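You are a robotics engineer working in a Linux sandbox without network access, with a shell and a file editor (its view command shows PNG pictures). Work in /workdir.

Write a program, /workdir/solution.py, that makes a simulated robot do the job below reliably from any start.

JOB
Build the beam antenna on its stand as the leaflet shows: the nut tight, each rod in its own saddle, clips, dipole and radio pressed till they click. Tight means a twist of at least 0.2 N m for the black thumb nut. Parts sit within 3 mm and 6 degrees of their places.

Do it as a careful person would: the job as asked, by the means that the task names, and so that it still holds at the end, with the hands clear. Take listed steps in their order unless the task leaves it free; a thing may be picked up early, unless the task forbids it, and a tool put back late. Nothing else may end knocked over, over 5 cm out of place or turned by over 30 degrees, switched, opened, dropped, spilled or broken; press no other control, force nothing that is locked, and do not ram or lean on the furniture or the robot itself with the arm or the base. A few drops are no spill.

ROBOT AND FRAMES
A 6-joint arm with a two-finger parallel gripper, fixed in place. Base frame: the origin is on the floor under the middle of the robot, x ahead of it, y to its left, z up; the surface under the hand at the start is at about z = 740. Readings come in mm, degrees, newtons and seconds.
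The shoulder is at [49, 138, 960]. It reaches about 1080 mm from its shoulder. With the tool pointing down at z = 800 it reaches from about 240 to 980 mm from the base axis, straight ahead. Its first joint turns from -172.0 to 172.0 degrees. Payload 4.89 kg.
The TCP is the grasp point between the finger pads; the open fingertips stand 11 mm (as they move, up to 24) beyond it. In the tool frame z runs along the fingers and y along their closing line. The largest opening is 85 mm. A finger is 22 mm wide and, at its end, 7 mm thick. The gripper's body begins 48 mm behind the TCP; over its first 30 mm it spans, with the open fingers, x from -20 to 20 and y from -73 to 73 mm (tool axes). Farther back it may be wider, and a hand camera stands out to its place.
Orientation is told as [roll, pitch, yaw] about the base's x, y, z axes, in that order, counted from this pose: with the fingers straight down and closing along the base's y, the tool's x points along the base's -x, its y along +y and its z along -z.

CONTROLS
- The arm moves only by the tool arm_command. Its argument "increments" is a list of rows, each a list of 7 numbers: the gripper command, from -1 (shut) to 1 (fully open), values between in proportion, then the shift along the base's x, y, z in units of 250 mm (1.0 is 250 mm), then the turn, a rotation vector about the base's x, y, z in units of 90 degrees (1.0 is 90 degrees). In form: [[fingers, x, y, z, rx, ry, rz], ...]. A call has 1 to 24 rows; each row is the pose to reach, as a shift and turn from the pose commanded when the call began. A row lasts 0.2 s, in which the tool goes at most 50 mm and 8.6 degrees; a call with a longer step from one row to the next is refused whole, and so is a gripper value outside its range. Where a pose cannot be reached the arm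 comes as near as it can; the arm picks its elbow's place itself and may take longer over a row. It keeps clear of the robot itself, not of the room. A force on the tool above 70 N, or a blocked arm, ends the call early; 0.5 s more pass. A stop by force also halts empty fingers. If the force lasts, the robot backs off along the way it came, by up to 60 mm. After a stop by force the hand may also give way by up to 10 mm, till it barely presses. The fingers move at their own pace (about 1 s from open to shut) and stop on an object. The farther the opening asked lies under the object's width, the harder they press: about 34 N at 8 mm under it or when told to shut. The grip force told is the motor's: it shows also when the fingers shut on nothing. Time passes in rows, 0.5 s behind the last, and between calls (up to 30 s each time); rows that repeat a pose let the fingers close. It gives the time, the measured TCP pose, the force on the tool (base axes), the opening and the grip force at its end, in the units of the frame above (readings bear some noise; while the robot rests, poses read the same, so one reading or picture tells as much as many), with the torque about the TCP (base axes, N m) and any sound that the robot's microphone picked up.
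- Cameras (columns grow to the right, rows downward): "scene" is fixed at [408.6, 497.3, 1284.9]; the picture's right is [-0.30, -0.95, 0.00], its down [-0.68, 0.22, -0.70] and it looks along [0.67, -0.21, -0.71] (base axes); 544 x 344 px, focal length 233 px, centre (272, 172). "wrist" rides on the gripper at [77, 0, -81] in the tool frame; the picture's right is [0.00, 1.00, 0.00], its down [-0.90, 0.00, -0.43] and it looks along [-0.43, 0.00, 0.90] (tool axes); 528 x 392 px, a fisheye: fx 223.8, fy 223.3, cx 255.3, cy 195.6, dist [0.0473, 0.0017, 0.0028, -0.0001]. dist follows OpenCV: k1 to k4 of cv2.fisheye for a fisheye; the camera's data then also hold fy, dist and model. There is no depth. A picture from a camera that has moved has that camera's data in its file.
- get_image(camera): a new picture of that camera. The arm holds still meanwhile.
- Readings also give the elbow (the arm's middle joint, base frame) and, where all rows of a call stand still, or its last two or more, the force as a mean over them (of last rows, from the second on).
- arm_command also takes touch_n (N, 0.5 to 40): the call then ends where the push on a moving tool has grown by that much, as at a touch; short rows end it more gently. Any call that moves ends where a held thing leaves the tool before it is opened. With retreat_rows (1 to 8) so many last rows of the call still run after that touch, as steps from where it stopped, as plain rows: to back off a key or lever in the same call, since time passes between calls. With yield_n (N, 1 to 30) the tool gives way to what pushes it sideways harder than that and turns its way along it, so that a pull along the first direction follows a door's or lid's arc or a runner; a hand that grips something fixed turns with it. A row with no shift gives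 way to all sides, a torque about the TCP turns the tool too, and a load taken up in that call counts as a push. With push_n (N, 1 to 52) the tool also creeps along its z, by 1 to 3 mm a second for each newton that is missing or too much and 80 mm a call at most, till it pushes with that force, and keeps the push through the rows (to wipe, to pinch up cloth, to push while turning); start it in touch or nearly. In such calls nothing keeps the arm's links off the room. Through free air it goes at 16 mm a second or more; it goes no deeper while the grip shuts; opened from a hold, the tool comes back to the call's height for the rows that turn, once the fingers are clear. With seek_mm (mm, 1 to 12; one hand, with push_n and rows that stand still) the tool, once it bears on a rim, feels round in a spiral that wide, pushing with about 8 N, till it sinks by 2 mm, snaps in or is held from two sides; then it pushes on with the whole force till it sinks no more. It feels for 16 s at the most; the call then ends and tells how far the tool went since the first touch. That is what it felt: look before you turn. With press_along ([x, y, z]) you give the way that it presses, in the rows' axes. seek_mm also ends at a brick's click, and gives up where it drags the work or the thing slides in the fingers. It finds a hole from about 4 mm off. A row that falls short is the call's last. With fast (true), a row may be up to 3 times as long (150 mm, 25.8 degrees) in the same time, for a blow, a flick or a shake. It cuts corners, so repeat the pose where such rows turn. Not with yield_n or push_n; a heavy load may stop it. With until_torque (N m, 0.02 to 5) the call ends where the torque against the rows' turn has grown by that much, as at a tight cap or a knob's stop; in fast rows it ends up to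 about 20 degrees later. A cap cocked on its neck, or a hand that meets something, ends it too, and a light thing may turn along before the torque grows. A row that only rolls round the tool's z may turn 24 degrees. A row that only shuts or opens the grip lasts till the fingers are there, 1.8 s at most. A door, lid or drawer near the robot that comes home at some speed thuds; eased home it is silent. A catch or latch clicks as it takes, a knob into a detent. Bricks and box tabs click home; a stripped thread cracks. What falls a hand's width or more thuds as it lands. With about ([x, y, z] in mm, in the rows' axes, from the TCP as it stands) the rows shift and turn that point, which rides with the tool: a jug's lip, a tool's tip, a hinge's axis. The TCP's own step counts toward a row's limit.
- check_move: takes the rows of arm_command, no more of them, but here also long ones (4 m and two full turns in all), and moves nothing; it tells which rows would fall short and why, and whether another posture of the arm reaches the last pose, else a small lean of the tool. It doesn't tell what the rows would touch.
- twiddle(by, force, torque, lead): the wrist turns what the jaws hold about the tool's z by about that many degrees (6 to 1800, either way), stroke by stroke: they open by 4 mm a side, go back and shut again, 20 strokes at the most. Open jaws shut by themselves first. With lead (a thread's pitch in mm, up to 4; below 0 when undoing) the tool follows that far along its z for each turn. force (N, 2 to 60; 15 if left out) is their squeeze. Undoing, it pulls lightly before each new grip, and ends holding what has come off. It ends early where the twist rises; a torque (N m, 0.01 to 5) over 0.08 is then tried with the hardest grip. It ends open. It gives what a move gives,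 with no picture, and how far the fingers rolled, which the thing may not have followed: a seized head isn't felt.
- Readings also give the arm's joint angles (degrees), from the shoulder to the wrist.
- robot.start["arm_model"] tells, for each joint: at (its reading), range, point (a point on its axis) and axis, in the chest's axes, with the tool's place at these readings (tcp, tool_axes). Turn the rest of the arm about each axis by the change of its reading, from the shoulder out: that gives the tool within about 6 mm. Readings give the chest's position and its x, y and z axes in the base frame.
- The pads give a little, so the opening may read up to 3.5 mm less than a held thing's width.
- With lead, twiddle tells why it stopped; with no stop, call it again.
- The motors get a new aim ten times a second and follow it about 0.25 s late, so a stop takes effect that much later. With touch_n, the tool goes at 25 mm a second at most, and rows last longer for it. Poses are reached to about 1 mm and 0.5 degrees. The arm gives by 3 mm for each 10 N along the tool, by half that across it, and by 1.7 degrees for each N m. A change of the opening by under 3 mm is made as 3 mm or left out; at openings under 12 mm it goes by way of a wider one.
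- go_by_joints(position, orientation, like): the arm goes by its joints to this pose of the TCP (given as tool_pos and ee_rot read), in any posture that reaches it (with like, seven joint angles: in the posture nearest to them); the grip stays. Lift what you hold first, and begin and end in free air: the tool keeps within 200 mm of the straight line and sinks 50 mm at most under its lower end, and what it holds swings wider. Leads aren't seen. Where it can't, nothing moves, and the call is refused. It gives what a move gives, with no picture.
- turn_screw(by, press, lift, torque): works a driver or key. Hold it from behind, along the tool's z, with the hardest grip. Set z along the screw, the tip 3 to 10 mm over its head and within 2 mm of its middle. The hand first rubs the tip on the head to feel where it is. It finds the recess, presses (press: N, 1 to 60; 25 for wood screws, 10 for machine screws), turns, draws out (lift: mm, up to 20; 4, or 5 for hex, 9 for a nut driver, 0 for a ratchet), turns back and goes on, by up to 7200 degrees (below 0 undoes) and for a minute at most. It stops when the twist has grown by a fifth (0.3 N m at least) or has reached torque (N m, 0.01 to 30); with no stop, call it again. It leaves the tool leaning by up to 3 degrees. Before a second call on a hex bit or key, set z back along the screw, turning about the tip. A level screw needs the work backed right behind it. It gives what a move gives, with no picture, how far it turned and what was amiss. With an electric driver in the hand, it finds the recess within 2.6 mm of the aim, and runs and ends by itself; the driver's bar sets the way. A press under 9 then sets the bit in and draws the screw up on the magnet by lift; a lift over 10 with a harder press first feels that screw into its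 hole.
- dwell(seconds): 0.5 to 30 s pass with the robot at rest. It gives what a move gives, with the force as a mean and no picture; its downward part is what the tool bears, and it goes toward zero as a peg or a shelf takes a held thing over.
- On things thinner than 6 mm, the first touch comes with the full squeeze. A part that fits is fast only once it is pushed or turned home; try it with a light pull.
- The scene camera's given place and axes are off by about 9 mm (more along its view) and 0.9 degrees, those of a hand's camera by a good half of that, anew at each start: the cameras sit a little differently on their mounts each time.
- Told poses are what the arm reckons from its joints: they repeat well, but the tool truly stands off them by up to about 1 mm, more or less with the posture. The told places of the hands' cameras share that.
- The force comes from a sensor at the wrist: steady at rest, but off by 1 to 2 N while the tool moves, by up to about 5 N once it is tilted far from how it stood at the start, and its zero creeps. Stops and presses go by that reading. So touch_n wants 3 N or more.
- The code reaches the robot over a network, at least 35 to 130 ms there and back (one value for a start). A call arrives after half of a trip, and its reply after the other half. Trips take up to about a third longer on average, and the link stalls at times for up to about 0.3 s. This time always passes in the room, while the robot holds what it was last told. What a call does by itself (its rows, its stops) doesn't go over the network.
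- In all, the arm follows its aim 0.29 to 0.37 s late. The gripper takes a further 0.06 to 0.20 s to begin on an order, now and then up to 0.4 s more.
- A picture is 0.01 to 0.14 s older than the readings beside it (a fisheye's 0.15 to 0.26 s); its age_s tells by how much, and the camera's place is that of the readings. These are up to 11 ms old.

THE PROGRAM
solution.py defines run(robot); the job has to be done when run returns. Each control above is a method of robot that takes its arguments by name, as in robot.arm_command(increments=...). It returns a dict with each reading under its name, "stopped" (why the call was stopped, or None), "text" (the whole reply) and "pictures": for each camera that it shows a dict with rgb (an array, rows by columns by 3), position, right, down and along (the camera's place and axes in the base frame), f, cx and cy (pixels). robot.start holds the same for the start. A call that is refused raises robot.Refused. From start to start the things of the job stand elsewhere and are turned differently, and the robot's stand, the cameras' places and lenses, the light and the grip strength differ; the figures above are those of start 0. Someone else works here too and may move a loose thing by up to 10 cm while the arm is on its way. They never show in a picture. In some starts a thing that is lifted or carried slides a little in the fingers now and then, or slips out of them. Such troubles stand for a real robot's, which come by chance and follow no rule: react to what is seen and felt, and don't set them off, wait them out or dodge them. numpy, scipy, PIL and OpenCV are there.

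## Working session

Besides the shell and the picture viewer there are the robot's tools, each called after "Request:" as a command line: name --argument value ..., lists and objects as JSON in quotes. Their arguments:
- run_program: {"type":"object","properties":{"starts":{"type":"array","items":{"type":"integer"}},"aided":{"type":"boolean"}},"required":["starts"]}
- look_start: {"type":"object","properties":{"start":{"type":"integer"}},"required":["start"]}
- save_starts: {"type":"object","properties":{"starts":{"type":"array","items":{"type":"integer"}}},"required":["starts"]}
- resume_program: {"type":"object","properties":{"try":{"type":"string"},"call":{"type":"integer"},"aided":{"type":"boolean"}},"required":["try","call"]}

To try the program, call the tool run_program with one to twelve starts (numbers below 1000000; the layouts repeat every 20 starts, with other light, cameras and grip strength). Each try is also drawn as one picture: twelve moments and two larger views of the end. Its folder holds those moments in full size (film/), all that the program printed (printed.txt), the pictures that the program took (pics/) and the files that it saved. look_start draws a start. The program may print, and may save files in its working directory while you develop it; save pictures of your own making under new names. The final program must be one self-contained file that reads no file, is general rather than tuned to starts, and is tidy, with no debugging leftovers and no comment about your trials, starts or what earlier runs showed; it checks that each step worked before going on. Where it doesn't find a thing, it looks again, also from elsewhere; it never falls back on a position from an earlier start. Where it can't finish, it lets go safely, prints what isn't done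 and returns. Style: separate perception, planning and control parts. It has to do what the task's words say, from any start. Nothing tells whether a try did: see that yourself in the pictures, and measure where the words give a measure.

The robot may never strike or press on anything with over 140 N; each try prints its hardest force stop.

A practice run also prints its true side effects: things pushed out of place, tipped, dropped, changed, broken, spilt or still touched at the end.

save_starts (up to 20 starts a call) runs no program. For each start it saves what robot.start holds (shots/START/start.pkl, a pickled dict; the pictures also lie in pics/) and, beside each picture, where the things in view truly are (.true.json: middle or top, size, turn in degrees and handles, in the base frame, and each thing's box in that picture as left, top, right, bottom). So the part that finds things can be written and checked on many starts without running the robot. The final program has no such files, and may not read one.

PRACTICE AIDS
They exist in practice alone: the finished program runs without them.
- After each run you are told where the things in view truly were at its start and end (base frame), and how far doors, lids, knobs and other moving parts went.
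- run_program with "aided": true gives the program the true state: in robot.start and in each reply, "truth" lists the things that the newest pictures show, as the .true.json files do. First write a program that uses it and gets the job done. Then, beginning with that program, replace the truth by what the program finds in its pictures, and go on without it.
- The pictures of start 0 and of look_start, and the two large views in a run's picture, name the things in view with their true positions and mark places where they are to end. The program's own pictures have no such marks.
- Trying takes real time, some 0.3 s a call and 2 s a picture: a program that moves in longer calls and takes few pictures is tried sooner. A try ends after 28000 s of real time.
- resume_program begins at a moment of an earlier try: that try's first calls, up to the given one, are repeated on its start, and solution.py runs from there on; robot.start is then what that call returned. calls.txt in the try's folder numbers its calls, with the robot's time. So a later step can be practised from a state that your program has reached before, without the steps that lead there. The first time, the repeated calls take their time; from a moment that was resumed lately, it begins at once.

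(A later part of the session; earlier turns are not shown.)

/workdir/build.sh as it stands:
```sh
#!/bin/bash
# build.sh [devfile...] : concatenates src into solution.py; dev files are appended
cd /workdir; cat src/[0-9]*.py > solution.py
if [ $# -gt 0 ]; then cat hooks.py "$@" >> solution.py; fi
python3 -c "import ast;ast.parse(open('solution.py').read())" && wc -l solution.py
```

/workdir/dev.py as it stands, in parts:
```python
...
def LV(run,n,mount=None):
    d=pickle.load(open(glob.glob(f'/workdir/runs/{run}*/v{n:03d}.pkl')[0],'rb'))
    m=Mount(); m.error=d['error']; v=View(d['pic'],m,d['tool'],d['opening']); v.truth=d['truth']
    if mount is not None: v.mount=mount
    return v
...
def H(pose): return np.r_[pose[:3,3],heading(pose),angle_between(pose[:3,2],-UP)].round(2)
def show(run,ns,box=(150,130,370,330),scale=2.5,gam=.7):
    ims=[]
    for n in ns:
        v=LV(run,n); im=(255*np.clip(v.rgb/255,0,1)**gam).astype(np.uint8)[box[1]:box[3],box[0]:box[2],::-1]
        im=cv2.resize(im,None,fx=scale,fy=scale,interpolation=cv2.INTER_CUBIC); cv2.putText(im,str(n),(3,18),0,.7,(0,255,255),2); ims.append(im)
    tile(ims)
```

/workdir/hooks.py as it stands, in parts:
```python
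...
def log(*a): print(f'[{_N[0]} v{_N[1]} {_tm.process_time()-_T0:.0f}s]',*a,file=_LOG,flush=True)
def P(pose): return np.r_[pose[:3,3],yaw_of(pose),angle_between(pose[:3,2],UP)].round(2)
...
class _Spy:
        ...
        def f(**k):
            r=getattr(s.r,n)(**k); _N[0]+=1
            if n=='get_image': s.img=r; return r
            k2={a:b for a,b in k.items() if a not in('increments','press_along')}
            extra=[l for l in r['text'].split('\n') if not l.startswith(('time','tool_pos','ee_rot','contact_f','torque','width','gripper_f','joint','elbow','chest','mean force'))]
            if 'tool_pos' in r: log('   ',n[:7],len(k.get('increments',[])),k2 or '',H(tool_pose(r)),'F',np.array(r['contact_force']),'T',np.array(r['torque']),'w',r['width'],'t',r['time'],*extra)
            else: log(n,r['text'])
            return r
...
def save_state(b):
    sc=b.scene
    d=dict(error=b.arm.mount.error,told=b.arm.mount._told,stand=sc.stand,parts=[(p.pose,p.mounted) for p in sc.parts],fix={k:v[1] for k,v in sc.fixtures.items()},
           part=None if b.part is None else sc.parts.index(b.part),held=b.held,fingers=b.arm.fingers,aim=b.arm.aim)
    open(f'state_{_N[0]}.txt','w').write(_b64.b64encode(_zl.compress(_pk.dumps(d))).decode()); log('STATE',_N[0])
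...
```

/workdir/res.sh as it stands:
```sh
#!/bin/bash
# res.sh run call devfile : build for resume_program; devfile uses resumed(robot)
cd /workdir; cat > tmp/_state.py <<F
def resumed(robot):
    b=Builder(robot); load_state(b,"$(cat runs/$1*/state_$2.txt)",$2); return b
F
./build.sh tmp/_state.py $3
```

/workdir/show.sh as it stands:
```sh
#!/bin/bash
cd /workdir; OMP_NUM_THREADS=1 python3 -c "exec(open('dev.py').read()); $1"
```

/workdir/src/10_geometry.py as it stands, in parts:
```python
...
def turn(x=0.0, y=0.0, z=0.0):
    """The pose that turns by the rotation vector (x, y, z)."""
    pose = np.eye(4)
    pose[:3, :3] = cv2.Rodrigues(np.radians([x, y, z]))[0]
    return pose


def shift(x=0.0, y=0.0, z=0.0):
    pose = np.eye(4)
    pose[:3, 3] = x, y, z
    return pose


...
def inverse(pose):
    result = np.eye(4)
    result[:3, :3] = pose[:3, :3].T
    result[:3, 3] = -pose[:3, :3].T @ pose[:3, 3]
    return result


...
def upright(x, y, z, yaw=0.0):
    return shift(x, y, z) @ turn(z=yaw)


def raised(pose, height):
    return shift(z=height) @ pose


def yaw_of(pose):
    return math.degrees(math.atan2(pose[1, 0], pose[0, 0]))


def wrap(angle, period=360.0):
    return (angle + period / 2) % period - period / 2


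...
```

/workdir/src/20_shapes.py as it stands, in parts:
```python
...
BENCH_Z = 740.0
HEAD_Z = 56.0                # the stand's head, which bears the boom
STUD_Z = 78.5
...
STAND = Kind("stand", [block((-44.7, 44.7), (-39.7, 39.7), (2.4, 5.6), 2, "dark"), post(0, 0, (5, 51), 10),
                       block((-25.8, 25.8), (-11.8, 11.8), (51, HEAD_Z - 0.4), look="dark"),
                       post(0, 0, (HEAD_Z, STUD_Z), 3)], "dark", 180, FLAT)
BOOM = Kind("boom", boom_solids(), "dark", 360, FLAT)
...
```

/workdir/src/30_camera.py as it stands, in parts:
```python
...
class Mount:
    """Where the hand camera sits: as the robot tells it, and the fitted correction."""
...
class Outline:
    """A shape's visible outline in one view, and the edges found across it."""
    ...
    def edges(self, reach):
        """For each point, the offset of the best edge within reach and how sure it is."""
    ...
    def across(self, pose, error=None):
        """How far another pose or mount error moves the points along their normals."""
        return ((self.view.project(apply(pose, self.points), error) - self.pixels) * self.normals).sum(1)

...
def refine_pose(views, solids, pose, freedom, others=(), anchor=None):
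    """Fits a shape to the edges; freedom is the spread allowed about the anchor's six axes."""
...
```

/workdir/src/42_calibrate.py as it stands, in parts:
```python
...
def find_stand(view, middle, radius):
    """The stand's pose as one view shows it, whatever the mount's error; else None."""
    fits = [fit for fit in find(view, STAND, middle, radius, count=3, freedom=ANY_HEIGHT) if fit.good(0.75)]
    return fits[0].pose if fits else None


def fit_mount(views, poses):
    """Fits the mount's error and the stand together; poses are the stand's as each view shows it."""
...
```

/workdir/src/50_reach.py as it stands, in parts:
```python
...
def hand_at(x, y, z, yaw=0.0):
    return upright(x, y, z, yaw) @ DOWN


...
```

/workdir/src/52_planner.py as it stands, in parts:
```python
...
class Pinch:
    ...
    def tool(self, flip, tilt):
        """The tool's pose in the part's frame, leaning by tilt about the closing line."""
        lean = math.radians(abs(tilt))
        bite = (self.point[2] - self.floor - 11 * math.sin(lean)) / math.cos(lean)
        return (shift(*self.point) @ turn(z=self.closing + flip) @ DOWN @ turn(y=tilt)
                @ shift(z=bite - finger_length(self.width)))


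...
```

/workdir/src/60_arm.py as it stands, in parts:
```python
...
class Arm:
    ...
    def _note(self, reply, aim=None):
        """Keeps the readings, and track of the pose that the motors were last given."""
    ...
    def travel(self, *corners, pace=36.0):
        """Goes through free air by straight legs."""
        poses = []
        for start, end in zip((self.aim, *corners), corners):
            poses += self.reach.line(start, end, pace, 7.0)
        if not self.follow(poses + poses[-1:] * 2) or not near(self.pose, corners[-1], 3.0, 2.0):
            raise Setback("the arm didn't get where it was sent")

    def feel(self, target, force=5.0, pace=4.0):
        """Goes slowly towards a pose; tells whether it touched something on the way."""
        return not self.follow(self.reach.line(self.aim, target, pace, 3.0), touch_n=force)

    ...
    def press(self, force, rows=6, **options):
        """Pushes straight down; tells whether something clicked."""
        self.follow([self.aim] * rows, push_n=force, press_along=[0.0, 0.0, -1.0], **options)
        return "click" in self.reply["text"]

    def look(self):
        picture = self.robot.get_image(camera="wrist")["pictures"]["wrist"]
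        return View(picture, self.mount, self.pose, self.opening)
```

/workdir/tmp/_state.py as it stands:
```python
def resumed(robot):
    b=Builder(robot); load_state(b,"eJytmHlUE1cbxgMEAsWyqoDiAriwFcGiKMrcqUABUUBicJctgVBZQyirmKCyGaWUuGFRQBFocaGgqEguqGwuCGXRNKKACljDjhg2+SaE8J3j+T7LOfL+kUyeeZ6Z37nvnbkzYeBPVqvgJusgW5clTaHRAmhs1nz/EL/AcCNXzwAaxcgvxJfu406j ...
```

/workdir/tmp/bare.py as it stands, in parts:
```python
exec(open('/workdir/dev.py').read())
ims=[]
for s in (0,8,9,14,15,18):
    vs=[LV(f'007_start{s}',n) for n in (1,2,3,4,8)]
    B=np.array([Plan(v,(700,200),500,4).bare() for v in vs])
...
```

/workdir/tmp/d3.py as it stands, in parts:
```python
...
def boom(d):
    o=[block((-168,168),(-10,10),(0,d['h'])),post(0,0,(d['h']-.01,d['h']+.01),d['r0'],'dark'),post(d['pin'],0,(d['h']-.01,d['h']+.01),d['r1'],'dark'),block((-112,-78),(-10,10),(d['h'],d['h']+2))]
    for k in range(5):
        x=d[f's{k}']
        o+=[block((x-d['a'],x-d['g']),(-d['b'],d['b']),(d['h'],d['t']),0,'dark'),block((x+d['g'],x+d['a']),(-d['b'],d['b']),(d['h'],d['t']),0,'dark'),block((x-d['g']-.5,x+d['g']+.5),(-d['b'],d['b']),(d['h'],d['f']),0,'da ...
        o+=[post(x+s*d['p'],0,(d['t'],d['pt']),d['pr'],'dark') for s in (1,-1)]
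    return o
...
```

View /workdir/tmp/a.png

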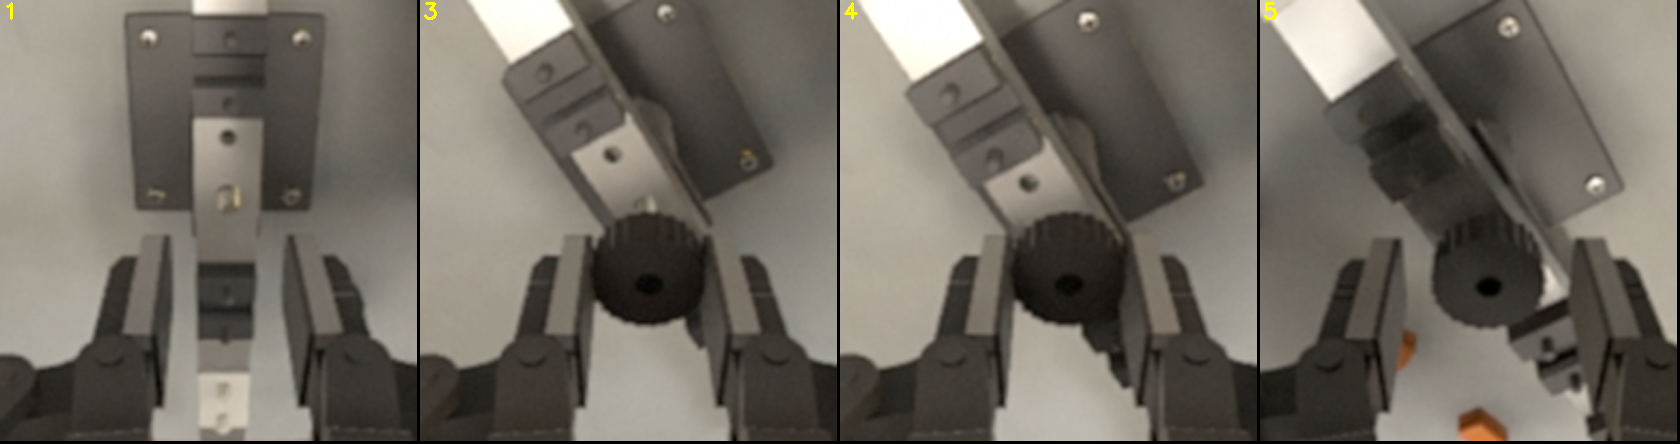

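```bash
cd /workdir; sed -i 's/^HEAD_Z = 56.0 /HEAD_Z = 55.0 /; s/(51, HEAD_Z - 0.4), look="dark")/(51, HEAD_Z + 0.3), look="dark")/' src/20_shapes.py
cat > tmp/x5.py <<'E'
def run(robot):
    b=resumed(robot); arm=b.arm; sc=b.scene
    sc.boom.pose=raised(sc.boom.pose,-1)
    x,y,z=arm.aim[:3,3]
    arm.travel(hand_at(x,y,z,128))
    log(arm.feel(raised(arm.aim,-15),3,pace=1.5))
    arm.press(4)
    for k in range(30):
        r=arm.robot.twiddle(by=76,lead=1.0,torque=0.3); arm._note(r); arm.fingers=2*arm.opening/85-1
        if 'fingers rolled: 76.0' not in r['text']: break
        arm.travel(hand_at(x,y,arm.pose[2,3],128))
    print(r['text'],{k:v for k,v in r.items() if k not in('truth','text','pictures','joint angles','elbow')})
    save_state(b)
    arm.travel(raised(arm.aim,40))
    v=arm.look(); f=refine_pose([v],BOOM.solids,sc.boom.pose,(1,1,2,0,0,2)); log(P(f.pose),f.share,f.count)
    print([t for t in arm.robot.img['truth'] if 'boom' in t['name'] or 'nut' in t['name']])
E
./res.sh 010 42 tmp/x5.py
```

```text
1299 solution.py
```

Request:
resume_program --try "010_start13" --call 42 --aided true

```text
start 13: the program ran to its end; ended at 369 s after 54 calls; force stops 0; side effects: none; picture: runs/011_start13/film.png
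truly, at the start (base frame, mm): antenna boom middle [747.0, 351.0, 755.0], turned -88.0 degrees; red antenna rod middle [602.0, 21.0, 759.0], turned -69.0 degrees; yellow antenna rod middle [564.0, 122.0, 759.0], turned -69.0 degrees; green antenna rod middle [615.0, -13.0, 759.0], turned -69.0 degrees; blue antenna rod middle [577.0, 88.0, 759.0], turned -69.0 degrees; purple antenna rod middle [590.0, 54.0, 759.0], turned -69.0 degrees; black thumb nut middle [562.0, 489.0, 747.0], turned -130.0 degrees; orange rod clip middle [529.0, 555.0, 747.0], turned -66.0 degrees; orange rod clip middle [479.0, 547.0, 747.0], turned -63.0 degrees; orange rod clip middle [531.0, 327.0, 747.0], turned -63.0 degrees; orange rod clip middle [538.0, 244.0, 747.0], turned -84.0 degrees; orange rod clip middle [514.0, 418.0, 747.0], turned -100.0 degrees; white dipole block middle [727.0, 75.0, 750.0], turned -3.0 degrees; teal link radio middle [803.0, 49.0, 773.0], turned -97.0 degrees
truly, at the end (base frame, mm): antenna boom middle [620.0, 390.0, 810.0], turned -90.0 degrees; red antenna rod middle [602.0, 21.0, 759.0], turned -69.0 degrees; yellow antenna rod middle [564.0, 122.0, 759.0], turned -69.0 degrees; green antenna rod middle [615.0, -13.0, 759.0], turned -69.0 degrees; blue antenna rod middle [577.0, 88.0, 759.0], turned -69.0 degrees; purple antenna rod middle [590.0, 54.0, 759.0], turned -69.0 degrees; black thumb nut middle [620.0, 390.0, 817.0], turned -11.0 degrees; orange rod clip middle [531.0, 327.0, 747.0], turned -63.0 degrees; orange rod clip middle [538.0, 244.0, 747.0], turned -84.0 degrees; orange rod clip middle [514.0, 418.0, 747.0], turned -100.0 degrees; white dipole block middle [727.0, 75.0, 750.0], turned -3.0 degrees; teal link radio middle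 [803.0, 49.0, 773.0], turned -97.0 degrees; leaflet middle [930.0, 341.0, 873.0], turned -90.0 degrees; rod rest middle [590.0, 54.0, 750.0], turned -69.0 degrees; plug stand middle [803.0, 49.0, 748.0], turned -97.0 degrees
time: 367.0
tool_pos: [620.1, 389.4, 848.1]
ee_rot: [-0.1, -0.1, 128.0]
contact_force: [-0.3, 0.6, -0.1]
mean force: [-0.34, 0.48, 2.13]
torque: [-0.08, -0.04, 0.0]
width: 0.0
gripper_force: 28.0
joint angles: [23.5, 34.9, 0.0, 88.9, 123.9, 89.9, -104.5]
elbow: [280.1, 103.1, 1307.9]
chest position: [0.1, 0.0, 960.0]
chest axes: [[1.0, 0.0, 0.0], [0.0, 1.0, 0.0], [0.0, 0.0, 1.0]]
fingers rolled: 0.0
strokes: 0
stopped: the grip shut on nothing {'stopped': 'the grip shut on nothing', 'time': 367.0, 'tool_pos': [620.1, 389.4, 848.1], 'ee_rot': [-0.1, -0.1, 128.0], 'contact_force': [-0.3, 0.6, -0.1], 'mean force': [-0.34, 0.48, 2.13], 'torque': [-0.08, -0.04, 0.0], 'width': 0.0, 'gripper_force': 28.0, 'chest position': [0.1, 0.0, 960.0], 'chest axes': [[1.0, 0.0, 0.0], [0.0, 1.0, 0.0], [0.0, 0.0, 1.0]], 'fingers rolled': 0.0, 'strokes': 0}
[{'name': 'antenna boom', 'centre': [620.0, 390.0, 810.0], 'size': [336.0, 20.0, 29.0], 'yaw': -90.0, 'tilt': 0, 'foot_top_z': [795.0, 824.0]}, {'name': 'black thumb nut', 'centre': [620.0, 390.0, 817.0], 'size': [28.0, 28.0, 14.0], 'yaw': -11.0, 'tilt': 0, 'foot_top_z': [810.0, 824.0]}]
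```

```bash
cd /workdir; cat runs/011_start13/log.txt | cut -c1-300 | sed "s/{'by.*0.3}//" | awk 'NR<9 || /twiddle/ || /look/ || !/arm_com/'
```

```text
[43 v0 0s]     arm_com 12  [621.2  390.4  851.1  127.8    0.22] F [-0.3  0.1  0.2] T [-0.01 -0.03 -0.01] w 28.1 t 91.8
[44 v0 0s]     arm_com 10 {'touch_n': 3} [621.4  390.5  846.   127.8    0.22] F [0.1 0.  0.7] T [ 0.    0.01 -0.01] w 28.1 t 93.5 stopped in row 6: the force on the tool changed by as much as was asked; the commanded pose now lies on the row's line, as far along as the tool got
[44 v0 0s] True
[45 v0 0s]     arm_com 6 {'push_n': 4} [621.4  390.5  846.   127.8    0.22] F [-0.5 -0.2  3. ] T [ 0.01 -0.02 -0.01] w 28.1 t 95.4
[46 v0 0s]     twiddle 0  [620.8 390.3 843.4  52.3   0.1] F [-0.5 -0.3  0.6] T [ 0.04 -0.04  0.  ] w 41.5 t 102.8 fingers rolled: 76.0 strokes: 2
[47 v0 0s]     arm_com 13  [620.9 390.5 843.5 127.9   0.2] F [ 0.1 -0.3  0.4] T [0.06 0.03 0.01] w 41.5 t 106.2
[48 v0 0s]     twiddle 0  [620.5 389.9 843.4  51.6   0.2] F [-0.1  0.1  0.3] T [ 0.01  0.01 -0.01] w 39.1 t 114.2 fingers rolled: 76.0 strokes: 2
[49 v0 0s]     arm_com 13  [620.9  390.6  843.9  128.1    0.14] F [ 0.  -0.3  0.2] T [ 0.06  0.01 -0.03] w 39.1 t 117.5
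[50 v0 0s]     twiddle 0  [619.8 389.4 843.9  52.3   0.1] F [-0.2  0.1  0. ] T [-0.01 -0.01  0.  ] w 41.5 t 125.2 fingers rolled: 76.0 strokes: 2
[52 v0 0s]     twiddle 0  [620.5  389.7  843.9   52.1    0.22] F [-0.4  0.2  0.2] T [ 0.01 -0.05 -0.01] w 41.5 t 136.6 fingers rolled: 76.0 strokes: 2
[54 v0 0s]     twiddle 0  [620.5  389.8  843.8   51.9    0.22] F [-0.5  0.1  0.3] T [ 0.01 -0.05  0.  ] w 40.0 t 147.9 fingers rolled: 76.0 strokes: 2
[56 v0 0s]     twiddle 0  [620.5  390.   843.8   51.8    0.32] F [-0.3  0.2  0.3] T [-0.01 -0.02  0.01] w 41.2 t 159.3 fingers rolled: 76.0 strokes: 2
[58 v0 0s]     twiddle 0  [620.   389.5  844.1   52.1    0.22] F [-0.6  0.   0.4] T [ 0.   -0.08 -0.01] w 41.5 t 170.6 fingers rolled: 76.0 strokes: 2
[60 v0 0s]     twiddle 0  [620.4  389.9  843.9   51.9    0.41] F [-0.2  0.6 -0.1] T [-0.06 -0.03 -0.01] w 40.0 t 182.0 fingers rolled: 76.0 strokes: 2
[62 v0 0s]     twiddle 0  [620.2  389.7  843.8   51.9    0.32] F [0.  0.2 0.1] T [ 0.01  0.   -0.02] w 41.2 t 193.3 fingers rolled: 76.0 strokes: 2
[64 v0 0s]     twiddle 0  [619.9  389.6  844.    52.1    0.22] F [-0.3  0.5  0. ] T [-0.06 -0.05 -0.01] w 41.5 t 204.7 fingers rolled: 76.0 strokes: 2
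[66 v0 0s]     twiddle 0  [620.1  389.4  843.8   51.9    0.41] F [0.1 0.5 0.2] T [-0.04  0.02  0.  ] w 40.0 t 215.7 fingers rolled: 76.0 strokes: 2
[68 v0 0s]     twiddle 0  [619.8  389.1  844.2   52.1    0.22] F [-0.2  0.3  0.2] T [-0.04 -0.01  0.  ] w 41.2 t 227.1 fingers rolled: 76.0 strokes: 2
[70 v0 0s]     twiddle 0  [620.4  389.6  844.    52.1    0.14] F [-0.4  0.4  0.3] T [-0.04 -0.05 -0.01] w 41.5 t 238.1 fingers rolled: 76.0 strokes: 2
[72 v0 0s]     twiddle 0  [620.2  390.   844.2   52.     0.22] F [-0.2  0.  -0.1] T [ 0.02 -0.01 -0.02] w 40.0 t 249.5 fingers rolled: 76.0 strokes: 2
[74 v0 0s]     twiddle 0  [620.3  390.2  844.5   51.8    0.28] F [-0.2  0.3 -0.1] T [-0.02 -0.03 -0.01] w 41.2 t 260.8 fingers rolled: 76.0 strokes: 2
[76 v0 0s]     twiddle 0  [619.7  389.5  845.3   52.2    0.14] F [-0.4  0.  -0.2] T [ 0.01 -0.04  0.  ] w 41.5 t 272.1 fingers rolled: 76.0 strokes: 2
[78 v0 0s]     twiddle 0  [619.8  389.1  844.3   51.8    0.32] F [-0.3  0.3 -0.1] T [-0.03 -0.03 -0.01] w 40.0 t 283.5 fingers rolled: 76.0 strokes: 2
[80 v0 0s]     twiddle 0  [620.4  389.9  844.5   52.1    0.22] F [-0.3  0.2  0.1] T [ 0.01 -0.05  0.01] w 41.2 t 294.8 fingers rolled: 76.0 strokes: 2
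[82 v0 0s]     twiddle 0  [620.4 390.  844.4  51.8   0. ] F [-0.5  0.3  0.1] T [-0.02 -0.06 -0.01] w 41.5 t 305.9 fingers rolled: 76.0 strokes: 2
[84 v0 0s]     twiddle 0  [619.7 389.3 844.5  52.2   0.4] F [-0.4  0.2  0.4] T [ 0.   -0.06  0.01] w 40.4 t 316.9 fingers rolled: 76.0 strokes: 2
[86 v0 0s]     twiddle 0  [620.2  389.7  844.8   52.1    0.32] F [-0.4  0.2 -0.2] T [-0.01 -0.05  0.  ] w 40.8 t 328.0 fingers rolled: 76.0 strokes: 2
[88 v0 0s]     twiddle 0  [620.1  389.6  845.1   51.8    0.32] F [-0.3  0.1 -0.1] T [-0.03 -0.03  0.  ] w 41.5 t 339.3 fingers rolled: 76.0 strokes: 2
[90 v0 0s]     twiddle 0  [620.7  389.6  845.7   51.8    0.92] F [-0.5  0.5 -0.1] T [-0.07 -0.05 -0.01] w 40.8 t 350.7 fingers rolled: 76.0 strokes: 2
[92 v0 0s]     twiddle 0  [620.3 389.8 845.8  52.1   0. ] F [-0.2  0.3 -0.2] T [-0.01 -0.01  0.  ] w 39.1 t 361.7 fingers rolled: 76.0 strokes: 2
[94 v0 0s]     twiddle 0  [620.1  389.4  848.1  128.     0.14] F [-0.3  0.6 -0.1] T [-0.08 -0.04  0.  ] w 0.0 t 367.0 fingers rolled: 0.0 strokes: 0 stopped: the grip shut on nothing
[94 v0 0s] STATE 94
[96 v1 0s]    look [620.69 389.69 887.8  127.97   0.17]
[96 v1 1s] [620.91 390.3  794.49 -89.98   0.  ] 0.8699876411999538 267
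```

```bash
cd /workdir
cat > tmp/tilt.py <<'E'
exec(open('/workdir/dev.py').read())
from scipy.optimize import least_squares
for run,ns in [('009_start13',range(2,8)),('009_start13',range(1,8))]+[(f'007_start{s}',range(2,9)) for s in (0,8,9,14,15,18)]:
    M=Mount(); vs=[LV(run,n,M) for n in ns]
    v0=LV(run,2,M); p=find_stand(v0,v0.tool[:2,3],380); st=fit_mount([v0],[p]).pose
    V=[v0];Ps=[st]
    for v in vs:
        q=find_stand(v,st[:2,3],80)
        if q is not None:
            Ps=[st]*len(V)+[q];V.append(v); st=fit_mount(V,Ps).pose
    V=V[1:]
    print(run,len(V),P(st),M.error)
    for v in V:
        f=refine_pose([v],STAND.solids,st,(5,5,5,0,0,5)); print('    ',H(v.tool),(f.pose-st)[:3,3],round(wrap(yaw_of(f.pose)-yaw_of(st)),2)) if '13' in run else 0
    O=[Outline(v,STAND.solids,st,1.5) for v in V]; E=[o.edges(1.5) for o in O]; told=[v.told.copy() for v in V]
    def res(x,tilt):
        r=[]
        for o,(f,s),v,t in zip(O,E,V,told):
            c=shift(*v.tool[:3,3]); v.told=c@turn(*(x[10:12]*tilt),0)@inverse(c)@t
            r.append((o.across(st@upright(x[0],x[1],0,x[2]),M.error+x[3:9])+x[9]-f)*np.sqrt(s)); v.told=t
        return np.hstack(r)
    for tilt in (0,1):
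        r=least_squares(res,np.zeros(12),args=(tilt,),loss='cauchy',f_scale=.4,diff_step=None,x_scale=1)
        print('  ',tilt,round(r.cost,1),P(st@upright(*r.x[:2],0,r.x[2])),r.x[3:])
E
OMP_NUM_THREADS=1 python3 tmp/tilt.py
```

```text
009_start13 6 [621.14 390.27 740.    89.79   0.  ] [-3.78 -1.83 -8.04 -0.14 -0.36  0.3 ]
     [624.81 358.23 949.67 -89.72   0.28] [0.18 0.27 1.39] -0.05
     [622.41 353.95 859.81 -90.19   0.29] [-0.14  0.08  0.4 ] 0.0
     [657.09 388.07 860.57   0.05   0.12] [-0.09 -0.02  0.81] -0.01
     [622.21 425.2  860.13  89.98   0.21] [-0.07 -0.3   1.17] 0.01
     [622.25 425.36 950.36  89.95   0.18] [ 0.14 -0.08  0.62] 0.01
     [ 656.35  390.33 1000.09   -0.04    0.15] [-0.06 -0.18  1.03] -0.01
   0 14.0 [621.11 390.31 740.    88.24   0.  ] [ 1.19 -0.07  0.24  0.02 -0.64  1.4   0.18  0.    0.  ]
   1 12.7 [620.74 390.31 740.    90.42   0.  ] [-0.45 -0.1   0.25 -0.02  0.26 -0.58  0.19  0.03  0.14]
009_start13 7 [621.13 390.26 740.    90.01   0.  ] [-4.04 -1.84 -7.57 -0.12 -0.24  0.1 ]
     [ 619.9   59.8 1050.1   -0.     0. ] [-0.04 -0.23  0.07] -0.15
     [624.81 358.23 949.67 -89.72   0.28] [0.22 0.21 1.05] -0.04
     [622.41 353.95 859.81 -90.19   0.29] [-0.14 -0.01  0.01] 0.01
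     [657.09 388.07 860.57   0.05   0.12] [-0.   -0.01  0.41] -0.01
     [622.21 425.2  860.13  89.98   0.21] [-0.05 -0.19  0.79] 0.01
     [622.25 425.36 950.36  89.95   0.18] [ 0.12 -0.02  0.28] 0.02
     [ 656.35  390.33 1000.09   -0.04    0.15] [-0.02 -0.13  0.76] -0.01
   0 15.7 [621.1  390.26 740.    90.02   0.  ] [-0.05  0.04  0.2   0.02  0.02  0.01  0.1   0.    0.  ]
   1 14.4 [620.78 390.32 740.    89.98   0.  ] [ 0.08 -0.16  0.14 -0.03 -0.02  0.02  0.12  0.03  0.13]
007_start0 7 [670.06 389.86 740.    89.92   0.  ] [  3.86   1.09 -10.19  -0.19   0.19   0.34]
   0 11.1 [670.06 389.86 740.    89.89   0.  ] [-0.01 -0.06 -0.12 -0.02 -0.01  0.03  0.22  0.    0.  ]
   1 10.6 [670.18 390.04 740.    89.79   0.  ] [ 0.15  0.06 -0.13  0.   -0.07  0.12  0.23  0.07 -0.04]
007_start8 7 [619.52 440.37 740.    90.08   0.  ] [ -4.53  -0.88 -15.64  -0.45  -0.07  -0.04]
   0 14.6 [619.49 440.37 740.    90.03   0.  ] [ 0.19  0.12 -0.13  0.02 -0.05  0.02  0.21  0.    0.  ]
   1 14.1 [619.66 440.46 740.    90.12   0.  ] [ 0.23  0.24 -0.06  0.05 -0.04 -0.06  0.19  0.04 -0.07]
007_start9 7 [770.33 440.2  740.    89.98   0.  ] [ 0.92  3.45 -3.5  -0.06  0.29  0.26]
   0 16.2 [770.33 440.2  740.    89.98   0.  ] [-0.03 -0.08 -0.04 -0.02  0.    0.01  0.07  0.    0.  ]
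   1 12.9 [769.8  440.24 740.    89.94   0.  ] [ 0.01 -0.44 -0.47 -0.14 -0.01  0.03  0.13  0.02  0.22]
007_start14 5 [719.57 440.33 740.    90.7    0.  ] [ 0.27  2.67 -2.58 -0.05 -0.08 -0.31]
   0 16.4 [719.56 440.34 740.    90.7    0.  ] [ 0.    0.01  0.01  0.   -0.    0.01 -0.02  0.    0.  ]
   1 16.3 [719.61 440.51 740.    90.51   0.  ] [-0.01  0.25  0.06  0.07 -0.05  0.18 -0.02  0.09 -0.03]
007_start15 6 [669.61 340.44 740.    90.3    0.  ] [-1.95  1.17 -6.09 -0.71 -0.72 -0.14]
   0 10.2 [669.6  340.42 740.    90.2    0.  ] [-0.13  0.26 -0.32  0.05  0.    0.1   0.3   0.    0.  ]
   1 9.6 [669.76 340.29 740.    90.27   0.  ] [-0.22  0.35 -0.18  0.08  0.04  0.05  0.28 -0.06 -0.06]
007_start18 7 [570.03 339.92 740.    89.94   0.  ] [ 2.75 -4.97 -3.02 -0.07 -0.37  0.5 ]
   0 18.1 [570.   339.94 740.    89.89   0.  ] [ 0.04 -0.09 -0.23 -0.04 -0.02  0.05  0.31  0.    0.  ]
   1 16.9 [569.66 339.83 740.    90.14   0.  ] [-0.25 -0.27 -0.15 -0.07  0.1  -0.16  0.3  -0.03  0.13]
```

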